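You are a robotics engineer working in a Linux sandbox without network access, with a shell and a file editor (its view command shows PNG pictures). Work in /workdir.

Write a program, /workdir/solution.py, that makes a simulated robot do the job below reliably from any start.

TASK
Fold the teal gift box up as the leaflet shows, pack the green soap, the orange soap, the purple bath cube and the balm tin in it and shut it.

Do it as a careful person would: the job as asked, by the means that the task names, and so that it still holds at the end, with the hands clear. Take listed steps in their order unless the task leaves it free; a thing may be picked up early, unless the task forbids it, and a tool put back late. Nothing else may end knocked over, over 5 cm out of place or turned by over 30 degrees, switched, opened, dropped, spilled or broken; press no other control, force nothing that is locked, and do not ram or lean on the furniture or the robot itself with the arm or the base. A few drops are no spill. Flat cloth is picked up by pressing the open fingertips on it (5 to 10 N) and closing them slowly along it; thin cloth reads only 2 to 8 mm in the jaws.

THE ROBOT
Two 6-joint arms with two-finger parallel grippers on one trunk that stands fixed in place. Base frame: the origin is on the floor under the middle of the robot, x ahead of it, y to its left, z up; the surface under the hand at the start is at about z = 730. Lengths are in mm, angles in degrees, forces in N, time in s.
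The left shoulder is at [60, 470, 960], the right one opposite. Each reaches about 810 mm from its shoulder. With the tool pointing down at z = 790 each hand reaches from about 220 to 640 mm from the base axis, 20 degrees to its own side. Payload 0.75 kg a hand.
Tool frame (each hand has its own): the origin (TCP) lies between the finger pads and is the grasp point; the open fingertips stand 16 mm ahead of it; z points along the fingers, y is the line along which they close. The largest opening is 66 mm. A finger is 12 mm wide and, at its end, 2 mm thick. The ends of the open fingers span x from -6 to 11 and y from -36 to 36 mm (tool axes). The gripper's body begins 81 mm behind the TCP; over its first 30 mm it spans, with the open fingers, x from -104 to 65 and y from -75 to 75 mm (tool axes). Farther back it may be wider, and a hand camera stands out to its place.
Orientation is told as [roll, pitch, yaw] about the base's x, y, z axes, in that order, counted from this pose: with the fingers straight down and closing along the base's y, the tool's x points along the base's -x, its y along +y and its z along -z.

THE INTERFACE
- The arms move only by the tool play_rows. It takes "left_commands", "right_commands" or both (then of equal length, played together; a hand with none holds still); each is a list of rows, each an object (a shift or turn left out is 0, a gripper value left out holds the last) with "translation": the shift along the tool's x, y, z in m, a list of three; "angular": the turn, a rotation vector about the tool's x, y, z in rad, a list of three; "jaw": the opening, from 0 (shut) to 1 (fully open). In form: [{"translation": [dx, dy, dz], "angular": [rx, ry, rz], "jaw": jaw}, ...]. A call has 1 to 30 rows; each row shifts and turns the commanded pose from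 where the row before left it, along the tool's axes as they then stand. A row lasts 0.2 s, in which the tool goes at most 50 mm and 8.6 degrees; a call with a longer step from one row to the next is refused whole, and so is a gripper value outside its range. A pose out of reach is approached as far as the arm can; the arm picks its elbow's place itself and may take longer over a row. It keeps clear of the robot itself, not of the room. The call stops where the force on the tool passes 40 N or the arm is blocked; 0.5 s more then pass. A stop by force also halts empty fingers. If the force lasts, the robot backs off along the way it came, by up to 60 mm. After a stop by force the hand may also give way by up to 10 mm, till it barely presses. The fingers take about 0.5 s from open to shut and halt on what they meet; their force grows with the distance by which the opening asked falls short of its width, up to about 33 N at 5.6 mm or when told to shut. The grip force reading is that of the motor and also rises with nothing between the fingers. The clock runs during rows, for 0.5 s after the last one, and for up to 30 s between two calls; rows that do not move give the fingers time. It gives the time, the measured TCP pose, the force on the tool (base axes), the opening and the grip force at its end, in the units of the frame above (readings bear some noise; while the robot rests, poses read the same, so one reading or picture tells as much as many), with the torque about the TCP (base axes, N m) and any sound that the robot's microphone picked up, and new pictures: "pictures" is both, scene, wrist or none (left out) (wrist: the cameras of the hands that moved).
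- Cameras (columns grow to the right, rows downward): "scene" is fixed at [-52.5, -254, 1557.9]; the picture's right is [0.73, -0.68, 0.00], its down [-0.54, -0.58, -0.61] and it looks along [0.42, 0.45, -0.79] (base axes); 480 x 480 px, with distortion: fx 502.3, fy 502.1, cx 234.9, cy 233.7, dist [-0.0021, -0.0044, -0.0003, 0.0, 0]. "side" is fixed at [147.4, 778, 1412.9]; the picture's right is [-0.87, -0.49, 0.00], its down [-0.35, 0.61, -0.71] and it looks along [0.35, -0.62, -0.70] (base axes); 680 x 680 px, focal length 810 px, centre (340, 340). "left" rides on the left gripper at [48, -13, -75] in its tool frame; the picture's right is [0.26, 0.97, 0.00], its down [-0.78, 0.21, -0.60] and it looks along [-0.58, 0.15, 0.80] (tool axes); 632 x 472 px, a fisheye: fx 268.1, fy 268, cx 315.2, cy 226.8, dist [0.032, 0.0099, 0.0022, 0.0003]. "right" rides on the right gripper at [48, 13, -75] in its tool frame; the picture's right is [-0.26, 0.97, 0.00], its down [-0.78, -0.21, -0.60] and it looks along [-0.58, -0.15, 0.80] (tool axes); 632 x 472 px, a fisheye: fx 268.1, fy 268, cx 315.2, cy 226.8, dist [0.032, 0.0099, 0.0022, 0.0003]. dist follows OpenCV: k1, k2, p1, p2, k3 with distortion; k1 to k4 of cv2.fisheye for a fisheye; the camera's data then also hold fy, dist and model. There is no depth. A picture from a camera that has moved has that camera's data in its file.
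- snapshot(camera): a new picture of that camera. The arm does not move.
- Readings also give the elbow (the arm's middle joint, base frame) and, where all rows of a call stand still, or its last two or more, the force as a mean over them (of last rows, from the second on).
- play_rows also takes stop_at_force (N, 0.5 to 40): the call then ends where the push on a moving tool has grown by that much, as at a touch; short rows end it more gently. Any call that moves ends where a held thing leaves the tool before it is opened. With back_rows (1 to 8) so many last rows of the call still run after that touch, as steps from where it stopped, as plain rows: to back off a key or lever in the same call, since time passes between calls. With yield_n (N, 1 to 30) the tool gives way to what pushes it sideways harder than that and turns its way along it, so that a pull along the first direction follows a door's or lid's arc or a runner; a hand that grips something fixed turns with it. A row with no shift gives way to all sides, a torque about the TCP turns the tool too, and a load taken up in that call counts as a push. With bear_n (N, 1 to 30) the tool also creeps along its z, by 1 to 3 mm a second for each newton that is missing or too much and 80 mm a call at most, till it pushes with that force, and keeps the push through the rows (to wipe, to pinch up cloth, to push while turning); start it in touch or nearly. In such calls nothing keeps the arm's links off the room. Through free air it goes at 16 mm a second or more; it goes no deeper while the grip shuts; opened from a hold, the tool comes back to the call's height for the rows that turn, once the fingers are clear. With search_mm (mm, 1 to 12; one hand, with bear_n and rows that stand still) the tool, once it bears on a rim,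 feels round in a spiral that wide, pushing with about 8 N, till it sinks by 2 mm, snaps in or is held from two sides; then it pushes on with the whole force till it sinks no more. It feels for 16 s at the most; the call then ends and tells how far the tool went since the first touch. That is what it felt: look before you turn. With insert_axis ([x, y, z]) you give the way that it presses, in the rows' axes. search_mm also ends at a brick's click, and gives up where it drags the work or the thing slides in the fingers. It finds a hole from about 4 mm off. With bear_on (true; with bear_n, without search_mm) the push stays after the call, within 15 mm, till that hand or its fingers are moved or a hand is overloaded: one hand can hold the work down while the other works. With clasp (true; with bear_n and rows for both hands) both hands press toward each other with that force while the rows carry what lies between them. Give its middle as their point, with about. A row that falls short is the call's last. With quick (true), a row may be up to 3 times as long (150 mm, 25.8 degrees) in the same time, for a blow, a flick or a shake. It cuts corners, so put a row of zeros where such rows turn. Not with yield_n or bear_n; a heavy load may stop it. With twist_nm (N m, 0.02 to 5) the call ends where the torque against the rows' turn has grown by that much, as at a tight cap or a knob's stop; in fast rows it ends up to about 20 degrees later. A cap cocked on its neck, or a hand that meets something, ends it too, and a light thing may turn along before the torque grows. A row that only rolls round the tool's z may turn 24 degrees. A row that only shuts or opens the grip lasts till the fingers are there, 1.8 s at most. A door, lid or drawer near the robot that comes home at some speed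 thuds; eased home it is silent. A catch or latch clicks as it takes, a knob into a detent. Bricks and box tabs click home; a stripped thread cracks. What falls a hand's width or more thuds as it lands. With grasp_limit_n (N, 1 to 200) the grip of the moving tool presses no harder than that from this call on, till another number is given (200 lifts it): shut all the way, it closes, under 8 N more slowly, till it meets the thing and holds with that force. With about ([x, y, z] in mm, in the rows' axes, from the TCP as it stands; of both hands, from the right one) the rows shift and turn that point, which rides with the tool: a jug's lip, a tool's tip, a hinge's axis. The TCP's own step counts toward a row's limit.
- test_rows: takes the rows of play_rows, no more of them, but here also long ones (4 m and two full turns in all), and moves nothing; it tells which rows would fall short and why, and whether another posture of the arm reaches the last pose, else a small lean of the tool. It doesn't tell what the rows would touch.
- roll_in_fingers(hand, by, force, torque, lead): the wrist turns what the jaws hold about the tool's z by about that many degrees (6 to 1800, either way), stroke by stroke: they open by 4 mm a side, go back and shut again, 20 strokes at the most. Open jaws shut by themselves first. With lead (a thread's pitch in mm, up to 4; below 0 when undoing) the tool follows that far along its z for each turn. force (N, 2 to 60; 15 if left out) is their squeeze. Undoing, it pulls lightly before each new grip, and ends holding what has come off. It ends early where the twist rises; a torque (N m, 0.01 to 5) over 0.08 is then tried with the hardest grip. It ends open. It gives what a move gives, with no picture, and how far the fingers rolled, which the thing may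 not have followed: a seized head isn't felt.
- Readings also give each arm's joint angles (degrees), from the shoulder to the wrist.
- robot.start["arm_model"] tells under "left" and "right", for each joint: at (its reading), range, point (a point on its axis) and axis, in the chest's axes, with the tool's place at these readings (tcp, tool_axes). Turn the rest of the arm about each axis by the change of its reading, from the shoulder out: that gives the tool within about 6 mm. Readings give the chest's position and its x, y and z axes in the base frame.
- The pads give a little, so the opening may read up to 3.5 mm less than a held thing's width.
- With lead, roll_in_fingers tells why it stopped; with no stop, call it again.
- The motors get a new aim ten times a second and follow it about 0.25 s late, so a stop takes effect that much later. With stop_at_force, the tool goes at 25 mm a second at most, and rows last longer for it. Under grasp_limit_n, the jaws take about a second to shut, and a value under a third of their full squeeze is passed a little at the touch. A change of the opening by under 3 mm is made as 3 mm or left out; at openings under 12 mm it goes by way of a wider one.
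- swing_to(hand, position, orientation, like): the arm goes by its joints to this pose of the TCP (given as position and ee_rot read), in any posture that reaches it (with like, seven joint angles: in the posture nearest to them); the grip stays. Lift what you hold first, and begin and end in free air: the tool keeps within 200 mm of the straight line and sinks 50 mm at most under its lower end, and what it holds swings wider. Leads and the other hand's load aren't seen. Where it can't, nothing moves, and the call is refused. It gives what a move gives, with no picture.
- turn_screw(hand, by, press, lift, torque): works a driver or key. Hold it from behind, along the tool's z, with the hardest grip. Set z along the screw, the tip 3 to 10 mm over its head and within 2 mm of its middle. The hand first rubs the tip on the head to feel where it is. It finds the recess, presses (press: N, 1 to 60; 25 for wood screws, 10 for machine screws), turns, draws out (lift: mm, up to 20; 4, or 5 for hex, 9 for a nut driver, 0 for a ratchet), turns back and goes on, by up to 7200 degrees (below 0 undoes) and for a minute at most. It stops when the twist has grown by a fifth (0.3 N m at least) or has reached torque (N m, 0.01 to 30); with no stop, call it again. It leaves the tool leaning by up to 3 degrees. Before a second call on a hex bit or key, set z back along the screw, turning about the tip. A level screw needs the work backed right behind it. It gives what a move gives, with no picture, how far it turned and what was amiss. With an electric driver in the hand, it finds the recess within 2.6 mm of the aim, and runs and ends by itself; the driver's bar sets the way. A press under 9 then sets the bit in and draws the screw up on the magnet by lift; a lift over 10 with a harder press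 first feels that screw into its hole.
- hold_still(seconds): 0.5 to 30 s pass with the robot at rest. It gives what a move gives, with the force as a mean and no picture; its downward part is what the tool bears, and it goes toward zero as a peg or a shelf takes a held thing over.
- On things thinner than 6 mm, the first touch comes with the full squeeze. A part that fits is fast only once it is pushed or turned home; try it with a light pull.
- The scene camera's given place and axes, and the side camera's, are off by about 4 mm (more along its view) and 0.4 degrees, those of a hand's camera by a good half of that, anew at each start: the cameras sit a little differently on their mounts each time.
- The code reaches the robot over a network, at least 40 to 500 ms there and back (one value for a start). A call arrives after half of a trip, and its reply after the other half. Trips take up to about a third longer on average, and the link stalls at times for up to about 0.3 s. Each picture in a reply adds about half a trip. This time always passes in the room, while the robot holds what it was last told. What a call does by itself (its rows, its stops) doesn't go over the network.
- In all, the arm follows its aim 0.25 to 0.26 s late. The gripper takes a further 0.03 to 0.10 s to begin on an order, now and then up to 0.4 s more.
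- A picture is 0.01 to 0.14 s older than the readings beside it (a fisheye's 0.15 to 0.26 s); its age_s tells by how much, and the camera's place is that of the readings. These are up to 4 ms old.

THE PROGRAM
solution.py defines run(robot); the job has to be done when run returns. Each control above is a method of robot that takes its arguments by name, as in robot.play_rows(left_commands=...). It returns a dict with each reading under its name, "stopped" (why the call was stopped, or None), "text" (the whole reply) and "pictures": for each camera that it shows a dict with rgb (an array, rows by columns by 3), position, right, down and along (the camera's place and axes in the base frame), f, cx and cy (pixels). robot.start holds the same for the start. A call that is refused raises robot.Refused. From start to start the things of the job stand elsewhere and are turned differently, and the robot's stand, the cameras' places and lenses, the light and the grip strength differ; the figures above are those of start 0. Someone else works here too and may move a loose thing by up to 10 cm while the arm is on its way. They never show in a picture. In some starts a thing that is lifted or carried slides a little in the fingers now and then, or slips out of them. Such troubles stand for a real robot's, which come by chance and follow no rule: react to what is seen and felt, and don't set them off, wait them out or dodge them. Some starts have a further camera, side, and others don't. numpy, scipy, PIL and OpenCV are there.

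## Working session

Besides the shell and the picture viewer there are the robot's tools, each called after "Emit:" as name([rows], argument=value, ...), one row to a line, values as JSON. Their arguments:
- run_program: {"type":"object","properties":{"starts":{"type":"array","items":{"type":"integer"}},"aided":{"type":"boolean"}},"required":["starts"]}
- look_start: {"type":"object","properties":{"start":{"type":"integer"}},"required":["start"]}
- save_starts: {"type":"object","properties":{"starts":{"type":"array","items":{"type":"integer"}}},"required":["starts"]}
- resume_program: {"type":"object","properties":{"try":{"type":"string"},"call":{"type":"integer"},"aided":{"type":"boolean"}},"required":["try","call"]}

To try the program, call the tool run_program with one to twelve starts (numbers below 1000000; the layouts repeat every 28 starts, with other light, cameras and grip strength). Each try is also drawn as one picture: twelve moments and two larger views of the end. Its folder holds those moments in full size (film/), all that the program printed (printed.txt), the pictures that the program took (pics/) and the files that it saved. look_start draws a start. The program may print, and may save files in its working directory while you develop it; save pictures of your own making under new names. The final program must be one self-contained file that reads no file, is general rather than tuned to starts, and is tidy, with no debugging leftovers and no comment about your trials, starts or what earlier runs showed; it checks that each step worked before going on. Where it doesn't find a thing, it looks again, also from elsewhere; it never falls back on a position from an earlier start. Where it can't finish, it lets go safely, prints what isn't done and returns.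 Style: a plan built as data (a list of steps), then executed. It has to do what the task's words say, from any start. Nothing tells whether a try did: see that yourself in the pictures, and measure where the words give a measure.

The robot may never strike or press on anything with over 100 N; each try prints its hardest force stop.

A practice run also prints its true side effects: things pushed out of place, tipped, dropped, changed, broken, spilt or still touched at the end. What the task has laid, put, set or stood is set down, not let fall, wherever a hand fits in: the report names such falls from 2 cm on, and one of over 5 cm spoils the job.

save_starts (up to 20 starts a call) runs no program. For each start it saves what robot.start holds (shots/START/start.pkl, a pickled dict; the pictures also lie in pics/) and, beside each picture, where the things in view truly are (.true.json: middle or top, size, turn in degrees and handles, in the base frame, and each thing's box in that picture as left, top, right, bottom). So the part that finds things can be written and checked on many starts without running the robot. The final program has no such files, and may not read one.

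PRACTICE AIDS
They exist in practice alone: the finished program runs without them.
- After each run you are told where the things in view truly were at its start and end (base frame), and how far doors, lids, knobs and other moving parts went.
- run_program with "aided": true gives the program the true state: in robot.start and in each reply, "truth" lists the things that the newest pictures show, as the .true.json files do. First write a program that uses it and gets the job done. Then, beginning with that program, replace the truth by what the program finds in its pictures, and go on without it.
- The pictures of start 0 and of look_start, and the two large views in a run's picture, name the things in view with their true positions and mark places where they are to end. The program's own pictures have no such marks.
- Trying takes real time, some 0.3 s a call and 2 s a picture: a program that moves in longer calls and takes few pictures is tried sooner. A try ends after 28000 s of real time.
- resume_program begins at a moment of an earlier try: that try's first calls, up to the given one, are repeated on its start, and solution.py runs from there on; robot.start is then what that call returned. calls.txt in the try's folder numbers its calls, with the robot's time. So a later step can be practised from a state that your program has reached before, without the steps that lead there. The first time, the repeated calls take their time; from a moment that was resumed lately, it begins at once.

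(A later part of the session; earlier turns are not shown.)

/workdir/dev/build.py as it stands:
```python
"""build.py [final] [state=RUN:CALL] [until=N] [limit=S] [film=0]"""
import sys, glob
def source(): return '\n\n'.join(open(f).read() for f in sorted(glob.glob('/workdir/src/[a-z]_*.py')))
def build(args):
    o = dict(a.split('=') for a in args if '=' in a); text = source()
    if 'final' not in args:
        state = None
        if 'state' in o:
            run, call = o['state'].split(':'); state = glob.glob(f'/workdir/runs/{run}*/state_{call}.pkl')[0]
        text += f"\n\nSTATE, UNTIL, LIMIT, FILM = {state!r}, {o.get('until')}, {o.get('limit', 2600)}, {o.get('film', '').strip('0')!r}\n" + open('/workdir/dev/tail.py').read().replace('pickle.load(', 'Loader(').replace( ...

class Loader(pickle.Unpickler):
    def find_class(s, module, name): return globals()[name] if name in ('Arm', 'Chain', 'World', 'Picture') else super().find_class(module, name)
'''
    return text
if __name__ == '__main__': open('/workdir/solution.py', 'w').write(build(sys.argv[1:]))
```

Emit:
run_program(starts=[6], aided=true)

```text
start 6: the program ran to its end; ended at 25 s after 10 calls; force stops 0; side effects: none; picture: runs/052_start6/film.png
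truly, at the start (base frame, mm): teal gift box middle [325.0, 149.0, 731.0], turned -97.0 degrees; green soap middle [378.0, -237.0, 747.0], turned -139.0 degrees; teal gift box inside top [327.0, 149.0, 732.0], turned -97.0 degrees; orange soap middle [259.0, -222.0, 747.0], turned -146.0 degrees; purple bath cube middle [309.0, -289.0, 747.0], turned -137.0 degrees; balm tin middle [327.0, -170.0, 747.0], turned -143.0 degrees; teal gift box right side middle [310.0, 32.0, 731.0], turned to -0.0 degrees (shut 90.0, open 0.0); teal gift box right back ear middle [395.0, 21.0, 731.0], turned to 0.0 degrees (shut 90.0, open 0.0); teal gift box back wall middle [411.0, 138.0, 731.0], turned to -0.0 degrees (shut 90.0, open 0.0); teal gift box right front ear middle [224.0, 43.0, 731.0], turned to -0.0 degrees (shut 90.0, open 0.0); teal gift box right lid wing middle [483.0, 20.0, 731.0], turned to 0.0 degrees (shut 90.0, open 0.0); teal gift box front wall middle [239.0, 160.0, 731.0], turned to -0.0 degrees (shut 90.0, open 0.0); teal gift box lid middle [494.0, 127.0, 731.0], turned to -0.0 degrees (shut 90.0, open 0.0); teal gift box wall top middle [210.0, 164.0, 731.0], turned to -0.0 degrees (shut 90.0, open 0.0); teal gift box inner wall middle [182.0, 167.0, 731.0], turned to -0.0 degrees (shut 90.0, open 0.0); teal gift box left side middle [341.0, 266.0, 731.0], turned to -0.0 degrees (shut 90.0, open 0.0)
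truly, at the end (base frame, mm): teal gift box middle [325.0, 149.0, 731.0], turned -97.0 degrees; green soap middle [378.0, -237.0, 747.0], turned -139.0 degrees; teal gift box inside top [327.0, 149.0, 732.0], turned -97.0 degrees; orange soap middle [259.0, -222.0, 747.0], turned -146.0 degrees; purple bath cube middle [309.0, -289.0, 747.0], turned -137.0 degrees; balm tin middle [327.0, -170.0, 747.0], turned -143.0 degrees; teal gift box right back ear middle [395.0, 21.0, 731.0], turned to 0.0 degrees (shut 90.0, open 0.0); teal gift box back wall middle [411.0, 138.0, 731.0], turned to -0.0 degrees (shut 90.0, open 0.0); teal gift box right lid wing middle [483.0, 20.0, 731.0], turned to 0.0 degrees (shut 90.0, open 0.0); teal gift box lid middle [494.0, 127.0, 731.0], turned to -0.0 degrees (shut 90.0, open 0.0); teal gift box right side middle [310.0, 32.0, 731.0], turned to -0.0 degrees (shut 90.0, open 0.0); teal gift box lid flap middle [572.0, 117.0, 731.0], turned to -0.0 degrees (shut 90.0, open 0.0); bamboo soap board middle [318.0, -229.0, 734.0], turned -143.0 degrees; teal gift box left back ear middle [426.0, 254.0, 731.0], turned to 0.0 degrees (shut 90.0, open 0.0); teal gift box left lid wing middle [511.0, 233.0, 731.0], turned to 0.0 degrees (shut 90.0, open 0.0); teal gift box right front ear middle [224.0, 43.0, 731.0], turned to -0.0 degrees (shut 90.0, open 0.0)
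truly, parts that move: teal gift box right side turns from 90 (shut) to 0 (open) degrees: -0 at the start, -0 to -0 on the way, -0 at the end; teal gift box right back ear turns from 90 (shut) to 0 (open) degrees: 0 at the start, 0 to 0 on the way, 0 at the end; teal gift box back wall turns from 90 (shut) to 0 (open) degrees: -0 at the start, -0 to -0 on the way, -0 at the end; teal gift box right front ear turns from 90 (shut) to 0 (open) degrees: -0 at the start, -0 to -0 on the way, -0 at the end; teal gift box right lid wing turns from 90 (shut) to 0 (open) degrees: 0 at the start, 0 to 0 on the way, 0 at the end; teal gift box front wall turns from 90 (shut) to 0 (open) degrees: -0 at the start, -0 to -0 on the way, -0 at the end; teal gift box lid turns from 90 (shut) to 0 (open) degrees: -0 at the start, -0 to -0 on the way, -0 at the end; teal gift box wall top turns from 90 (shut) to 0 (open) degrees: -0 at the start, -0 to -0 on the way, -0 at the end
The box is folded, packed and shut.
```

```bash
cd /workdir; ls -la runs/052_start6 | head -20; python3 dev/build.py limit=2600
```

```text
total 6216
drwxr-xr-x   4 agent agent    4096 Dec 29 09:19 .
drwxr-xr-x 101 agent agent    4096 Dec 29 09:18 ..
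-rw-r--r--   1 agent agent     182 Jan  1  1970 calls.txt
drwxr-xr-x   2 agent agent    4096 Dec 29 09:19 film
-rw-r--r--   1 agent agent 1106135 Jan  1  1970 film.png
drwxr-xr-x   2 agent agent    4096 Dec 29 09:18 pics
-rw-r--r--   1 agent agent      36 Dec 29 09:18 printed.txt
-rw-r--r--   1 agent agent   71362 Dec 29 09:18 seen.pkl
-rw-r--r--   1 agent agent  101517 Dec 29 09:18 solution.py
-rw-r--r--   1 agent agent 2413629 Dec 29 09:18 state_0.pkl
-rw-r--r--   1 agent agent 2632154 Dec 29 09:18 state_10.pkl
-rw-r--r--   1 agent agent     750 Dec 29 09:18 trace.txt
```

Emit:
run_program(starts=[6,7,8,9,10,11,12,14], aided=true)

```text
start 6: the program ran to its end; ended at 1653 s after 744 calls; force stops 0; side effects: none; picture: runs/053_start6/film.png
truly, at the start (base frame, mm): teal gift box middle [325.0, 149.0, 731.0], turned -97.0 degrees; green soap middle [378.0, -237.0, 747.0], turned -139.0 degrees; teal gift box inside top [327.0, 149.0, 732.0], turned -97.0 degrees; orange soap middle [259.0, -222.0, 747.0], turned -146.0 degrees; purple bath cube middle [309.0, -289.0, 747.0], turned -137.0 degrees; balm tin middle [327.0, -170.0, 747.0], turned -143.0 degrees; teal gift box right side middle [310.0, 32.0, 731.0], turned to -0.0 degrees (shut 90.0, open 0.0); teal gift box right back ear middle [395.0, 21.0, 731.0], turned to 0.0 degrees (shut 90.0, open 0.0); teal gift box back wall middle [411.0, 138.0, 731.0], turned to -0.0 degrees (shut 90.0, open 0.0); teal gift box right front ear middle [224.0, 43.0, 731.0], turned to -0.0 degrees (shut 90.0, open 0.0); teal gift box right lid wing middle [483.0, 20.0, 731.0], turned to 0.0 degrees (shut 90.0, open 0.0); teal gift box front wall middle [239.0, 160.0, 731.0], turned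 to -0.0 degrees (shut 90.0, open 0.0); teal gift box lid middle [494.0, 127.0, 731.0], turned to -0.0 degrees (shut 90.0, open 0.0); teal gift box wall top middle [210.0, 164.0, 731.0], turned to -0.0 degrees (shut 90.0, open 0.0); teal gift box inner wall middle [182.0, 167.0, 731.0], turned to -0.0 degrees (shut 90.0, open 0.0); teal gift box left side middle [341.0, 266.0, 731.0], turned to -0.0 degrees (shut 90.0, open 0.0)
truly, at the end (base frame, mm): teal gift box middle [340.0, 114.0, 731.0], turned -1.0 degrees; green soap middle [378.0, -237.0, 747.0], turned -139.0 degrees; teal gift box inside top [340.0, 115.0, 732.0], turned -1.0 degrees; orange soap middle [360.0, -1.0, 739.0], turned -93.0 degrees; purple bath cube middle [312.0, 145.0, 741.0], turned 90.0 degrees; balm tin middle [371.0, 147.0, 741.0], turned -83.0 degrees; teal gift box wall top middle [339.0, 56.0, 785.0], turned to 91.0 degrees (shut 90.0, open 0.0); teal gift box lid flap middle [342.0, 302.0, 858.0], turned to 54.7 degrees (shut 90.0, open 0.0); teal gift box front wall middle [339.0, 54.0, 758.0], turned to 89.5 degrees (shut 90.0, open 0.0); teal gift box inner wall middle [339.0, 59.0, 758.0], turned to 88.3 degrees (shut 90.0, open 0.0); teal gift box right front ear middle [401.0, 55.0, 758.0], turned to 89.6 degrees (shut 90.0, open 0.0); teal gift box right side middle [431.0, 113.0, 758.0], turned to 89.7 degrees (shut 90.0, open 0.0); teal gift box left side middle [249.0, 115.0, 758.0], turned to 89.4 degrees (shut 90.0, open 0.0); teal gift box lid middle [342.0, 259.0, 800.0], turned to -1.7 degrees (shut 90.0, open 0.0); teal gift box right back ear middle [403.0, 171.0, 758.0], turned to 87.4 degrees (shut 90.0, open 0.0); teal gift box left lid wing middle [253.0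, 250.0, 818.0], turned to 86.2 degrees (shut 90.0, open 0.0)
truly, parts that move: teal gift box right side turns from 90 (shut) to 0 (open) degrees: -0 at the start, -0 to 146.4 on the way, 89.7 at the end; teal gift box right back ear turns from 90 (shut) to 0 (open) degrees: 0 at the start, -11.8 to 149.1 on the way, 87.4 at the end; teal gift box back wall turns from 90 (shut) to 0 (open) degrees: -0 at the start, -2.3 to 41.2 on the way, 39.8 at the end; teal gift box right front ear turns from 90 (shut) to 0 (open) degrees: -0 at the start, -11.5 to 148 on the way, 89.6 at the end; teal gift box right lid wing turns from 90 (shut) to 0 (open) degrees: 0 at the start, 0 to 153.2 on the way, 90.1 at the end; teal gift box front wall turns from 90 (shut) to 0 (open) degrees: -0 at the start, -1.7 to 90.5 on the way, 89.5 at the end; teal gift box lid turns from 90 (shut) to 0 (open) degrees: -0 at the start, -10.1 to 2.5 on the way, -1.7 at the end; teal gift box wall top turns from 90 (shut) to 0 (open) degrees: -0 at the start, -2.3 to 92.1 on the way, 91 at the end
roll the front wall over and lock it: the right hand is held off its place
Not done: pack the orange soap; pack the green soap; shut the lid

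start 7: the program ran to its end; ended at 1563 s after 793 calls; force stops 0; side effects: none; picture: runs/053_start7/film.png
truly, at the start (base frame, mm): teal gift box middle [418.0, 128.0, 731.0], turned -15.0 degrees; green soap middle [402.0, -349.0, 747.0], turned 126.0 degrees; teal gift box inside top [419.0, 130.0, 732.0], turned -15.0 degrees; orange soap middle [428.0, -232.0, 747.0], turned 119.0 degrees; purple bath cube middle [357.0, -276.0, 747.0], turned 128.0 degrees; balm tin middle [473.0, -305.0, 747.0], turned 122.0 degrees; bamboo soap board middle [415.0, -291.0, 734.0], turned 122.0 degrees; teal gift box left front ear middle [283.0, 74.0, 731.0], turned to -0.0 degrees (shut 90.0, open 0.0); teal gift box wall top middle [389.0, 16.0, 731.0], turned to 0.0 degrees (shut 90.0, open 0.0); teal gift box inner wall middle [382.0, -12.0, 731.0], turned to 0.0 degrees (shut 90.0, open 0.0); teal gift box front wall middle [396.0, 44.0, 731.0], turned to -0.0 degrees (shut 90.0, open 0.0); teal gift box left side middle [304.0, 158.0, 731.0], turned to -0.0 degrees (shut 90.0, open 0.0); teal gift box left back ear middle [326.0, 241.0, 731.0], turned to 0.0 degrees (shut 90.0, open 0.0); teal gift box right front ear middle [510.0, 15.0, 731.0], turned to -0.0 degrees (shut 90.0, open 0.0); teal gift box back wall middle [440.0, 212.0, 731.0], turned to -0.0 degrees (shut 90.0, open 0.0); teal gift box right side middle [533.0, 99.0, 731.0], turned to -0.0 degrees (shut 90.0, open 0.0)
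truly, at the end (base frame, mm): teal gift box middle [342.0, 113.0, 731.0], turned -77.0 degrees; green soap middle [317.0, 138.0, 741.0], turned 17.0 degrees; teal gift box inside top [344.0, 113.0, 732.0], turned -77.0 degrees; orange soap middle [339.0, 87.0, 741.0], turned -161.0 degrees; purple bath cube middle [361.0, 156.0, 741.0], turned -74.0 degrees; balm tin middle [382.0, 108.0, 741.0], turned 101.0 degrees; teal gift box lid flap middle [401.0, 126.0, 901.0], turned to 27.9 degrees (shut 90.0, open 0.0); teal gift box left lid wing middle [385.0, 213.0, 828.0], turned to 85.7 degrees (shut 90.0, open 0.0); teal gift box lid middle [424.0, 131.0, 828.0], turned to 49.5 degrees (shut 90.0, open 0.0); bamboo soap board middle [416.0, -290.0, 734.0], turned 122.0 degrees; teal gift box left side middle [323.0, 202.0, 758.0], turned to 89.7 degrees (shut 90.0, open 0.0); teal gift box left back ear middle [385.0, 186.0, 758.0], turned to 88.3 degrees (shut 90.0, open 0.0); teal gift box left front ear middle [273.0, 161.0, 758.0], turned to 89.6 degrees (shut 90.0, open 0.0); teal gift box wall top middle [286.0, 100.0, 785.0], turned to 90.4 degrees (shut 90.0, open 0.0); teal gift box back wall middle [417.0, 129.0, 752.0], turned to 50.6 degrees (shut 90.0, open 0.0); teal gift box right lid wing middle [424.0, 41.0, 828.0], turned to 88.2 degrees (shut 90.0, open 0.0)
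truly, parts that move: teal gift box left front ear turns from 90 (shut) to 0 (open) degrees: -0 at the start, -10.1 to 151.2 on the way, 89.6 at the end; teal gift box wall top turns from 90 (shut) to 0 (open) degrees: 0 at the start, -1.5 to 91.6 on the way, 90.4 at the end; teal gift box inner wall turns from 90 (shut) to 0 (open) degrees: 0 at the start, -0.1 to 138.3 on the way, 88.8 at the end; teal gift box front wall turns from 90 (shut) to 0 (open) degrees: -0 at the start, -1.7 to 90.5 on the way, 89.5 at the end; teal gift box left side turns from 90 (shut) to 0 (open) degrees: -0 at the start, -0 to 145.8 on the way, 89.7 at the end; teal gift box left back ear turns from 90 (shut) to 0 (open) degrees: 0 at the start, -10.3 to 151.4 on the way, 88.3 at the end; teal gift box right front ear turns from 90 (shut) to 0 (open) degrees: -0 at the start, -12.3 to 148.4 on the way, 89.6 at the end; teal gift box back wall turns from 90 (shut) to 0 (open) degrees: -0 at the start, -2.4 to 90.5 on the way, 50.6 at the end
stand up the right lid wing: a pose is out of the left arm's reach
stand up the left lid wing: the jaws didn't shut on the card
shut the lid: the left hand is held off its place
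shut the lid: the left hand is held off its place
shut the lid: the box isn't found
Not done: shut the lid

start 8: the program ran to its end; ended at 1582 s after 772 calls; force stops 0; side effects: none; picture: runs/053_start8/film.png
truly, at the start (base frame, mm): teal gift box middle [330.0, 149.0, 731.0], turned -102.0 degrees; green soap middle [440.0, -185.0, 747.0], turned 167.0 degrees; teal gift box inside top [331.0, 148.0, 732.0], turned -102.0 degrees; orange soap middle [382.0, -80.0, 747.0], turned 160.0 degrees; purple bath cube middle [358.0, -161.0, 747.0], turned 169.0 degrees; balm tin middle [464.0, -105.0, 747.0], turned 163.0 degrees; teal gift box back wall middle [415.0, 131.0, 731.0], turned to -0.0 degrees (shut 90.0, open 0.0); teal gift box left back ear middle [439.0, 246.0, 731.0], turned to 0.0 degrees (shut 90.0, open 0.0); teal gift box left side middle [355.0, 264.0, 731.0], turned to -0.0 degrees (shut 90.0, open 0.0); bamboo soap board middle [411.0, -133.0, 734.0], turned 163.0 degrees; teal gift box lid middle [496.0, 113.0, 731.0], turned to -0.0 degrees (shut 90.0, open 0.0); teal gift box front wall middle [245.0, 167.0, 731.0], turned to -0.0 degrees (shut 90.0, open 0.0); teal gift box left lid wing middle [522.0, 218.0, 731.0], turned to 0.0 degrees (shut 90.0, open 0.0); teal gift box left front ear middle [270.0, 282.0, 731.0], turned to -0.0 degrees (shut 90.0, open 0.0); teal gift box right back ear middle [390.0, 16.0, 731.0], turned to 0.0 degrees (shut 90.0, open 0.0); teal gift box right side middle [305.0, 33.0, 731.0], turned to -0.0 degrees (shut 90.0, open 0.0)
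truly, at the end (base frame, mm): teal gift box middle [343.0, 120.0, 731.0], turned 0.0 degrees; green soap middle [441.0, -185.0, 747.0], turned 167.0 degrees; teal gift box inside top [343.0, 122.0, 732.0], turned 0.0 degrees; orange soap middle [352.0, 17.0, 739.0], turned 90.0 degrees; purple bath cube middle [312.0, 153.0, 741.0], turned 90.0 degrees; balm tin middle [370.0, 155.0, 741.0], turned -136.0 degrees; teal gift box wall top middle [343.0, 63.0, 785.0], turned to 94.9 degrees (shut 90.0, open 0.0); teal gift box front wall middle [343.0, 61.0, 758.0], turned to 89.5 degrees (shut 90.0, open 0.0); teal gift box inner wall middle [343.0, 66.0, 758.0], turned to 84.4 degrees (shut 90.0, open 0.0); teal gift box lid flap middle [342.0, 287.0, 877.0], turned to 45.2 degrees (shut 90.0, open 0.0); teal gift box right front ear middle [405.0, 63.0, 758.0], turned to 89.6 degrees (shut 90.0, open 0.0); teal gift box right side middle [434.0, 121.0, 758.0], turned to 89.9 degrees (shut 90.0, open 0.0); teal gift box left side middle [252.0, 120.0, 758.0], turned to 89.7 degrees (shut 90.0, open 0.0); teal gift box right back ear middle [405.0, 178.0, 758.0], turned to 89.6 degrees (shut 90.0, open 0.0); teal gift box lid middle [342.0, 255.0, 811.0], turned to 10.7 degrees (shut 90.0, open 0.0); teal gift box left back ear middle [280.0, 178.0, 758.0], turned to 89.1 degrees (shut 90.0, open 0.0)
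truly, parts that move: teal gift box back wall turns from 90 (shut) to 0 (open) degrees: -0 at the start, -2.9 to 41.7 on the way, 41.2 at the end; teal gift box left back ear turns from 90 (shut) to 0 (open) degrees: 0 at the start, -10.5 to 152.4 on the way, 89.1 at the end; teal gift box left side turns from 90 (shut) to 0 (open) degrees: -0 at the start, -0 to 145.8 on the way, 89.7 at the end; teal gift box lid turns from 90 (shut) to 0 (open) degrees: -0 at the start, -1.3 to 66 on the way, 10.7 at the end; teal gift box front wall turns from 90 (shut) to 0 (open) degrees: -0 at the start, -2.7 to 90.5 on the way, 89.5 at the end; teal gift box left lid wing turns from 90 (shut) to 0 (open) degrees: 0 at the start, 0 to 149.8 on the way, 87.6 at the end; teal gift box left front ear turns from 90 (shut) to 0 (open) degrees: -0 at the start, -10.2 to 151.1 on the way, 89.6 at the end; teal gift box right back ear turns from 90 (shut) to 0 (open) degrees: 0 at the start, -13 to 151.9 on the way, 89.6 at the end
Not done: pack the orange soap; pack the green soap; shut the lid

start 9: the program ran to its end; ended at 1447 s after 734 calls; force stops 0; side effects: none; picture: runs/053_start9/film.png
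truly, at the start (base frame, mm): teal gift box middle [341.0, 120.0, 731.0], turned -109.0 degrees; green soap middle [403.0, -244.0, 747.0], turned 92.0 degrees; teal gift box inside top [342.0, 120.0, 732.0], turned -109.0 degrees; orange soap middle [490.0, -161.0, 747.0], turned 85.0 degrees; purple bath cube middle [406.0, -158.0, 747.0], turned 94.0 degrees; balm tin middle [487.0, -247.0, 747.0], turned 88.0 degrees; teal gift box back wall middle [423.0, 91.0, 731.0], turned to -0.0 degrees (shut 90.0, open 0.0); teal gift box right side middle [302.0, 8.0, 731.0], turned to -0.0 degrees (shut 90.0, open 0.0); teal gift box front wall middle [259.0, 149.0, 731.0], turned to -0.0 degrees (shut 90.0, open 0.0); teal gift box right back ear middle [383.0, -20.0, 731.0], turned to 0.0 degrees (shut 90.0, open 0.0); bamboo soap board middle [447.0, -203.0, 734.0], turned 88.0 degrees; teal gift box right front ear middle [221.0, 37.0, 731.0], turned to -0.0 degrees (shut 90.0, open 0.0); teal gift box wall top middle [232.0, 158.0, 731.0], turned to -0.0 degrees (shut 90.0, open 0.0); teal gift box left side middle [380.0, 231.0, 731.0], turned to -0.0 degrees (shut 90.0, open 0.0); teal gift box lid middle [501.0, 64.0, 731.0], turned to -0.0 degrees (shut 90.0, open 0.0); teal gift box inner wall middle [204.0, 168.0, 731.0], turned to -0.0 degrees (shut 90.0, open 0.0)
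truly, at the end (base frame, mm): teal gift box middle [326.0, 104.0, 731.0], turned -71.0 degrees; green soap middle [300.0, 128.0, 741.0], turned -162.0 degrees; teal gift box inside top [327.0, 105.0, 732.0], turned -71.0 degrees; orange soap middle [319.0, 75.0, 741.0], turned -163.0 degrees; purple bath cube middle [344.0, 145.0, 741.0], turned -70.0 degrees; balm tin middle [363.0, 90.0, 741.0], turned 78.0 degrees; teal gift box lid flap middle [510.0, 169.0, 838.0], turned to 37.5 degrees (shut 90.0, open 0.0); teal gift box left lid wing middle [430.0, 235.0, 792.0], turned to 86.3 degrees (shut 90.0, open 0.0); teal gift box lid middle [470.0, 155.0, 776.0], turned to 40.3 degrees (shut 90.0, open 0.0); teal gift box left back ear middle [360.0, 183.0, 758.0], turned to 88.4 degrees (shut 90.0, open 0.0); teal gift box right lid wing middle [488.0, 67.0, 792.0], turned to 87.1 degrees (shut 90.0, open 0.0); teal gift box left side middle [296.0, 191.0, 758.0], turned to 89.1 degrees (shut 90.0, open 0.0); bamboo soap board middle [447.0, -203.0, 734.0], turned 88.0 degrees; teal gift box back wall middle [408.0, 133.0, 733.0], turned to 5.0 degrees (shut 90.0, open 0.0); teal gift box right back ear middle [402.0, 65.0, 758.0], turned to 86.7 degrees (shut 90.0, open 0.0); teal gift box wall top middle [272.0, 86.0, 785.0], turned to 87.8 degrees (shut 90.0, open 0.0)
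truly, parts that move: teal gift box back wall turns from 90 (shut) to 0 (open) degrees: -0 at the start, -2.4 to 90.5 on the way, 5 at the end; teal gift box right side turns from 90 (shut) to 0 (open) degrees: -0 at the start, -0 to 146 on the way, 89.3 at the end; teal gift box front wall turns from 90 (shut) to 0 (open) degrees: -0 at the start, -1.6 to 90.5 on the way, 89.5 at the end; teal gift box right back ear turns from 90 (shut) to 0 (open) degrees: 0 at the start, -10.8 to 148.3 on the way, 86.7 at the end; teal gift box right front ear turns from 90 (shut) to 0 (open) degrees: -0 at the start, -10.6 to 148.7 on the way, 89.6 at the end; teal gift box wall top turns from 90 (shut) to 0 (open) degrees: -0 at the start, -42.8 to 89.2 on the way, 87.8 at the end; teal gift box left side turns from 90 (shut) to 0 (open) degrees: -0 at the start, -0 to 147.1 on the way, 89.1 at the end; teal gift box lid turns from 90 (shut) to 0 (open) degrees: -0 at the start, -2 to 86.2 on the way, 40.3 at the end
roll the front wall over and lock it: the right hand is held off its place
pack the orange soap: the orange soap isn't where it was
shut the lid: the box isn't found
shut the lid: the box isn't found
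Not done: shut the lid

start 10: the program ran to its end; ended at 1507 s after 751 calls; force stops 0; side effects: none; picture: runs/053_start10/film.png
truly, at the start (base frame, mm): teal gift box middle [433.0, 150.0, 731.0], turned 178.0 degrees; green soap middle [415.0, -200.0, 747.0], turned -35.0 degrees; teal gift box inside top [432.0, 149.0, 732.0], turned 178.0 degrees; orange soap middle [430.0, -320.0, 747.0], turned -42.0 degrees; purple bath cube middle [482.0, -254.0, 747.0], turned -33.0 degrees; balm tin middle [363.0, -266.0, 747.0], turned -39.0 degrees; bamboo soap board middle [422.0, -260.0, 734.0], turned -39.0 degrees; teal gift box right back ear middle [312.0, 68.0, 731.0], turned to 0.0 degrees (shut 90.0, open 0.0); teal gift box right lid wing middle [319.0, -19.0, 731.0], turned to 0.0 degrees (shut 90.0, open 0.0); teal gift box right side middle [315.0, 154.0, 731.0], turned to -0.0 degrees (shut 90.0, open 0.0); teal gift box lid flap middle [424.0, -98.0, 731.0], turned to -0.0 degrees (shut 90.0, open 0.0); teal gift box back wall middle [430.0, 63.0, 731.0], turned to -0.0 degrees (shut 90.0, open 0.0); teal gift box lid middle [427.0, -19.0, 731.0], turned to -0.0 degrees (shut 90.0, open 0.0); teal gift box right front ear middle [318.0, 241.0, 731.0], turned to -0.0 degrees (shut 90.0, open 0.0); teal gift box front wall middle [435.0, 237.0, 731.0], turned to -0.0 degrees (shut 90.0, open 0.0); teal gift box left lid wing middle [534.0, -26.0, 731.0], turned to 0.0 degrees (shut 90.0, open 0.0)
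truly, at the end (base frame, mm): teal gift box middle [342.0, 186.0, 731.0], turned 0.0 degrees; green soap middle [311.0, 172.0, 741.0], turned 90.0 degrees; teal gift box inside top [342.0, 187.0, 732.0], turned 0.0 degrees; orange soap middle [379.0, 174.0, 748.0], turned -92.0 degrees; purple bath cube middle [305.0, 219.0, 741.0], turned -104.0 degrees; balm tin middle [370.0, 219.0, 741.0], turned 172.0 degrees; teal gift box wall top middle [343.0, 128.0, 785.0], turned to 94.9 degrees (shut 90.0, open 0.0); teal gift box lid middle [342.0, 191.0, 784.0], turned to 92.8 degrees (shut 90.0, open 0.0); teal gift box lid flap middle [343.0, 134.0, 761.0], turned to 87.1 degrees (shut 90.0, open 0.0); teal gift box front wall middle [343.0, 126.0, 758.0], turned to 89.5 degrees (shut 90.0, open 0.0); teal gift box inner wall middle [343.0, 131.0, 758.0], turned to 84.3 degrees (shut 90.0, open 0.0); teal gift box left lid wing middle [254.0, 188.0, 764.0], turned to 88.1 degrees (shut 90.0, open 0.0); teal gift box left side middle [251.0, 185.0, 758.0], turned to 89.7 degrees (shut 90.0, open 0.0); teal gift box left back ear middle [279.0, 243.0, 758.0], turned to 89.5 degrees (shut 90.0, open 0.0); teal gift box right lid wing middle [430.0, 189.0, 764.0], turned to 88.1 degrees (shut 90.0, open 0.0); teal gift box back wall middle [342.0, 246.0, 758.0], turned to 87.8 degrees (shut 90.0, open 0.0)
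truly, parts that move: teal gift box right back ear turns from 90 (shut) to 0 (open) degrees: 0 at the start, -6.8 to 148.6 on the way, 89.5 at the end; teal gift box right lid wing turns from 90 (shut) to 0 (open) degrees: 0 at the start, 0 to 149 on the way, 88.1 at the end; teal gift box right side turns from 90 (shut) to 0 (open) degrees: -0 at the start, -0 to 144 on the way, 89.7 at the end; teal gift box lid flap turns from 90 (shut) to 0 (open) degrees: -0 at the start, -0 to 98.2 on the way, 87.1 at the end; teal gift box back wall turns from 90 (shut) to 0 (open) degrees: -0 at the start, -1.7 to 87.8 on the way, 87.8 at the end; teal gift box lid turns from 90 (shut) to 0 (open) degrees: -0 at the start, -3.4 to 92.8 on the way, 92.8 at the end; teal gift box right front ear turns from 90 (shut) to 0 (open) degrees: -0 at the start, -6.7 to 151.3 on the way, 89.6 at the end; teal gift box front wall turns from 90 (shut) to 0 (open) degrees: -0 at the start, -0.9 to 90.5 on the way, 89.5 at the end
pack the orange soap: the orange soap isn't where it was
The box is folded, packed and shut.

start 11: the program ran to its end; ended at 1490 s after 711 calls; force stops 0; side effects: none; picture: runs/053_start11/film.png
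truly, at the start (base frame, mm): teal gift box middle [409.0, 167.0, 731.0], turned -56.0 degrees; green soap middle [559.0, -174.0, 747.0], turned -132.0 degrees; teal gift box inside top [410.0, 168.0, 732.0], turned -56.0 degrees; orange soap middle [438.0, -174.0, 747.0], turned -139.0 degrees; purple bath cube middle [497.0, -234.0, 747.0], turned -130.0 degrees; balm tin middle [500.0, -114.0, 747.0], turned -136.0 degrees; teal gift box front wall middle [337.0, 119.0, 731.0], turned to -0.0 degrees (shut 90.0, open 0.0); teal gift box wall top middle [312.0, 102.0, 731.0], turned to -0.0 degrees (shut 90.0, open 0.0); teal gift box back wall middle [481.0, 215.0, 731.0], turned to -0.0 degrees (shut 90.0, open 0.0); teal gift box right side middle [474.0, 69.0, 731.0], turned to -0.0 degrees (shut 90.0, open 0.0); teal gift box inner wall middle [288.0, 86.0, 731.0], turned to -0.0 degrees (shut 90.0, open 0.0); teal gift box left side middle [343.0, 265.0, 731.0], turned to -0.0 degrees (shut 90.0, open 0.0); teal gift box right front ear middle [402.0, 21.0, 731.0], turned to -0.0 degrees (shut 90.0, open 0.0); teal gift box left front ear middle [271.0, 217.0, 731.0], turned to -0.0 degrees (shut 90.0, open 0.0); teal gift box right back ear middle [546.0, 117.0, 731.0], turned to 0.0 degrees (shut 90.0, open 0.0); teal gift box left back ear middle [415.0, 313.0, 731.0], turned to 0.0 degrees (shut 90.0, open 0.0)
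truly, at the end (base frame, mm): teal gift box middle [339.0, 188.0, 731.0], turned 2.0 degrees; orange soap middle [370.0, 171.0, 741.0], turned 94.0 degrees; purple bath cube middle [308.0, 220.0, 741.0], turned -177.0 degrees; balm tin middle [365.0, 228.0, 741.0], turned -43.0 degrees; teal gift box wall top middle [341.0, 131.0, 785.0], turned to 88.3 degrees (shut 90.0, open 0.0); teal gift box lid middle [339.0, 194.0, 783.0], turned to 93.6 degrees (shut 90.0, open 0.0); teal gift box lid flap middle [341.0, 137.0, 759.0], turned to 86.3 degrees (shut 90.0, open 0.0); teal gift box inner wall middle [341.0, 134.0, 759.0], turned to 91.0 degrees (shut 90.0, open 0.0); teal gift box front wall middle [341.0, 128.0, 758.0], turned to 89.5 degrees (shut 90.0, open 0.0); teal gift box left lid wing middle [251.0, 188.0, 763.0], turned to 88.1 degrees (shut 90.0, open 0.0); teal gift box left side middle [248.0, 185.0, 758.0], turned to 89.5 degrees (shut 90.0, open 0.0); teal gift box left back ear middle [275.0, 243.0, 758.0], turned to 89.7 degrees (shut 90.0, open 0.0); teal gift box back wall middle [337.0, 249.0, 758.0], turned to 88.0 degrees (shut 90.0, open 0.0); teal gift box right side middle [430.0, 192.0, 758.0], turned to 89.8 degrees (shut 90.0, open 0.0); teal gift box right back ear middle [399.0, 248.0, 758.0], turned to 89.5 degrees (shut 90.0, open 0.0); bamboo soap board middle [499.0, -174.0, 734.0], turned -136.0 degrees
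truly, parts that move: teal gift box front wall turns from 90 (shut) to 0 (open) degrees: -0 at the start, -2.5 to 90.5 on the way, 89.5 at the end; teal gift box wall top turns from 90 (shut) to 0 (open) degrees: -0 at the start, -2.3 to 89.2 on the way, 88.3 at the end; teal gift box back wall turns from 90 (shut) to 0 (open) degrees: -0 at the start, -2.3 to 88 on the way, 88 at the end; teal gift box right side turns from 90 (shut) to 0 (open) degrees: -0 at the start, -0 to 145.9 on the way, 89.8 at the end; teal gift box inner wall turns from 90 (shut) to 0 (open) degrees: -0 at the start, -0 to 137.6 on the way, 91 at the end; teal gift box left side turns from 90 (shut) to 0 (open) degrees: -0 at the start, -0 to 145.5 on the way, 89.5 at the end; teal gift box right front ear turns from 90 (shut) to 0 (open) degrees: -0 at the start, -10.3 to 144.4 on the way, 89.6 at the end; teal gift box left front ear turns from 90 (shut) to 0 (open) degrees: -0 at the start, -9.7 to 150.9 on the way, 89.6 at the end
turn in three ears: a pose is out of the left arm's reach
The box is folded, packed and shut.

start 12: the program ran to its end; ended at 335 s after 171 calls; force stops 1, the hardest at 40 N; side effects: none; picture: runs/053_start12/film.png
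truly, at the start (base frame, mm): teal gift box middle [371.0, 151.0, 731.0], turned -45.0 degrees; green soap middle [442.0, -280.0, 747.0], turned -167.0 degrees; teal gift box inside top [372.0, 152.0, 732.0], turned -45.0 degrees; orange soap middle [344.0, -211.0, 747.0], turned -174.0 degrees; purple bath cube middle [357.0, -294.0, 747.0], turned -165.0 degrees; balm tin middle [429.0, -197.0, 747.0], turned -171.0 degrees; bamboo soap board middle [393.0, -245.0, 734.0], turned -171.0 degrees; teal gift box inner wall middle [268.0, 49.0, 731.0], turned to 0.0 degrees (shut 90.0, open 0.0); teal gift box wall top middle [289.0, 69.0, 731.0], turned to 0.0 degrees (shut 90.0, open 0.0); teal gift box front wall middle [310.0, 90.0, 731.0], turned to -0.0 degrees (shut 90.0, open 0.0); teal gift box right front ear middle [393.0, 6.0, 731.0], turned to -0.0 degrees (shut 90.0, open 0.0); teal gift box left front ear middle [227.0, 174.0, 731.0], turned to -0.0 degrees (shut 90.0, open 0.0); teal gift box right side middle [454.0, 67.0, 731.0], turned to -0.0 degrees (shut 90.0, open 0.0); teal gift box left side middle [288.0, 235.0, 731.0], turned to -0.0 degrees (shut 90.0, open 0.0); teal gift box back wall middle [433.0, 212.0, 731.0], turned to -0.0 degrees (shut 90.0, open 0.0); teal gift box right back ear middle [515.0, 128.0, 731.0], turned to 0.0 degrees (shut 90.0, open 0.0)
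truly, at the end (base frame, mm): teal gift box middle [339.0, 212.0, 731.0], turned 0.0 degrees; green soap middle [442.0, -280.0, 747.0], turned -167.0 degrees; teal gift box inside top [339.0, 214.0, 732.0], turned 0.0 degrees; orange soap middle [344.0, -211.0, 747.0], turned -174.0 degrees; purple bath cube middle [357.0, -294.0, 747.0], turned -165.0 degrees; balm tin middle [429.0, -197.0, 747.0], turned -171.0 degrees; teal gift box inner wall middle [340.0, 67.0, 731.0], turned to 0.2 degrees (shut 90.0, open 0.0); teal gift box wall top middle [340.0, 96.0, 731.0], turned to 0.2 degrees (shut 90.0, open 0.0); teal gift box front wall middle [340.0, 126.0, 731.0], turned to 0.2 degrees (shut 90.0, open 0.0); teal gift box left front ear middle [245.0, 126.0, 758.0], turned to -1.0 degrees (shut 90.0, open 0.0); teal gift box right front ear middle [403.0, 154.0, 760.0], turned to 86.2 degrees (shut 90.0, open 0.0); teal gift box left side middle [245.0, 212.0, 758.0], turned to 84.0 degrees (shut 90.0, open 0.0); teal gift box right side middle [432.0, 213.0, 758.0], turned to 86.3 degrees (shut 90.0, open 0.0); teal gift box left back ear middle [274.0, 270.0, 761.0], turned to 89.4 degrees (shut 90.0, open 0.0); teal gift box right back ear middle [403.0, 272.0, 760.0], turned to 86.0 degrees (shut 90.0, open 0.0); teal gift box back wall middle [339.0, 299.0, 731.0], turned to -0.0 degrees (shut 90.0, open 0.0)
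truly, parts that move: teal gift box inner wall turns from 90 (shut) to 0 (open) degrees: 0 at the start, 0 to 1 on the way, 0.2 at the end; teal gift box wall top turns from 90 (shut) to 0 (open) degrees: 0 at the start, -0.1 to 0.6 on the way, 0.2 at the end; teal gift box front wall turns from 90 (shut) to 0 (open) degrees: -0 at the start, -2 to 0.9 on the way, 0.2 at the end; teal gift box right front ear turns from 90 (shut) to 0 (open) degrees: -0 at the start, -11.4 to 147.4 on the way, 86.2 at the end; teal gift box left front ear turns from 90 (shut) to 0 (open) degrees: -0 at the start, -10.9 to -0 on the way, -1 at the end; teal gift box right side turns from 90 (shut) to 0 (open) degrees: -0 at the start, -0 to 146.4 on the way, 86.3 at the end; teal gift box left side turns from 90 (shut) to 0 (open) degrees: -0 at the start, -0 to 146.1 on the way, 84 at the end; teal gift box back wall turns from 90 (shut) to 0 (open) degrees: -0 at the start, -1.1 to 0.4 on the way, -0 at the end
turn in the last ear: the right arm was stopped on its way
turn in the last ear: the right arm was stopped on its way
Not done: turn in the last ear; roll the front wall over and lock it; stand up the right lid wing; stand up the left lid wing; stand up the lid flap; raise the back wall; pack the balm tin; pack the purple bath cube; pack the orange soap; pack the green soap; shut the lid

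start 14: the program ran to its end; ended at 1235 s after 600 calls; force stops 1, the hardest at 40 N; side effects: none; picture: runs/053_start14/film.png
truly, at the start (base frame, mm): teal gift box middle [367.0, 320.0, 731.0], turned -107.0 degrees; green soap middle [360.0, -62.0, 747.0], turned 18.0 degrees; teal gift box inside top [368.0, 320.0, 732.0], turned -107.0 degrees; orange soap middle [463.0, -123.0, 747.0], turned 11.0 degrees; purple bath cube middle [443.0, -41.0, 747.0], turned 20.0 degrees; balm tin middle [380.0, -143.0, 747.0], turned 14.0 degrees; bamboo soap board middle [412.0, -92.0, 734.0], turned 14.0 degrees; teal gift box right side middle [333.0, 207.0, 731.0], turned to -0.0 degrees (shut 90.0, open 0.0); teal gift box right back ear middle [416.0, 183.0, 731.0], turned to 0.0 degrees (shut 90.0, open 0.0); teal gift box right front ear middle [250.0, 232.0, 731.0], turned to -0.0 degrees (shut 90.0, open 0.0); teal gift box right lid wing middle [502.0, 168.0, 731.0], turned to 0.0 degrees (shut 90.0, open 0.0); teal gift box back wall middle [450.0, 295.0, 731.0], turned to -0.0 degrees (shut 90.0, open 0.0); teal gift box front wall middle [284.0, 345.0, 731.0], turned to -0.0 degrees (shut 90.0, open 0.0); teal gift box wall top middle [256.0, 354.0, 731.0], turned to -0.0 degrees (shut 90.0, open 0.0); teal gift box inner wall middle [228.0, 362.0, 731.0], turned to -0.0 degrees (shut 90.0, open 0.0); teal gift box lid middle [530.0, 271.0, 731.0], turned to -0.0 degrees (shut 90.0, open 0.0)
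truly, at the end (base frame, mm): teal gift box middle [336.0, 86.0, 731.0], turned 2.0 degrees; green soap middle [360.0, -62.0, 747.0], turned 18.0 degrees; teal gift box inside top [336.0, 87.0, 732.0], turned 2.0 degrees; orange soap middle [463.0, -123.0, 747.0], turned 11.0 degrees; purple bath cube middle [443.0, -41.0, 747.0], turned 20.0 degrees; balm tin middle [380.0, -143.0, 747.0], turned 14.0 degrees; teal gift box wall top middle [338.0, 29.0, 785.0], turned to 91.8 degrees (shut 90.0, open 0.0); teal gift box front wall middle [338.0, 26.0, 758.0], turned to 89.5 degrees (shut 90.0, open 0.0); teal gift box inner wall middle [338.0, 32.0, 758.0], turned to 87.4 degrees (shut 90.0, open 0.0); teal gift box left front ear middle [276.0, 27.0, 758.0], turned to 89.6 degrees (shut 90.0, open 0.0); teal gift box left side middle [245.0, 83.0, 758.0], turned to 89.5 degrees (shut 90.0, open 0.0); teal gift box right front ear middle [400.0, 31.0, 758.0], turned to 89.6 degrees (shut 90.0, open 0.0); teal gift box left back ear middle [272.0, 143.0, 758.0], turned to 87.1 degrees (shut 90.0, open 0.0); teal gift box right side middle [428.0, 89.0, 758.0], turned to 89.5 degrees (shut 90.0, open 0.0); teal gift box right back ear middle [397.0, 147.0, 758.0], turned to 86.6 degrees (shut 90.0, open 0.0); bamboo soap board middle [412.0, -92.0, 734.0], turned 14.0 degrees
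truly, parts that move: teal gift box right side turns from 90 (shut) to 0 (open) degrees: -0 at the start, -0 to 146.6 on the way, 89.5 at the end; teal gift box right back ear turns from 90 (shut) to 0 (open) degrees: 0 at the start, -12 to 151 on the way, 86.6 at the end; teal gift box right front ear turns from 90 (shut) to 0 (open) degrees: -0 at the start, -11.7 to 145 on the way, 89.6 at the end; teal gift box right lid wing turns from 90 (shut) to 0 (open) degrees: 0 at the start, 0 to 149.5 on the way, 87.9 at the end; teal gift box back wall turns from 90 (shut) to 0 (open) degrees: -0 at the start, -2.4 to 2.9 on the way, -0 at the end; teal gift box front wall turns from 90 (shut) to 0 (open) degrees: -0 at the start, -2.5 to 90.5 on the way, 89.5 at the end; teal gift box wall top turns from 90 (shut) to 0 (open) degrees: -0 at the start, -1.3 to 92.3 on the way, 91.8 at the end; teal gift box inner wall turns from 90 (shut) to 0 (open) degrees: -0 at the start, -0 to 134.2 on the way, 87.4 at the end
stand up the lid flap: the jaws didn't shut on the card
stand up the lid flap: the jaws didn't shut on the card
raise the back wall: the left arm was stopped on its way
raise the back wall: the right arm was stopped on its way
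Not done: raise the back wall; pack the balm tin; pack the purple bath cube; pack the orange soap; pack the green soap; shut the lid
```

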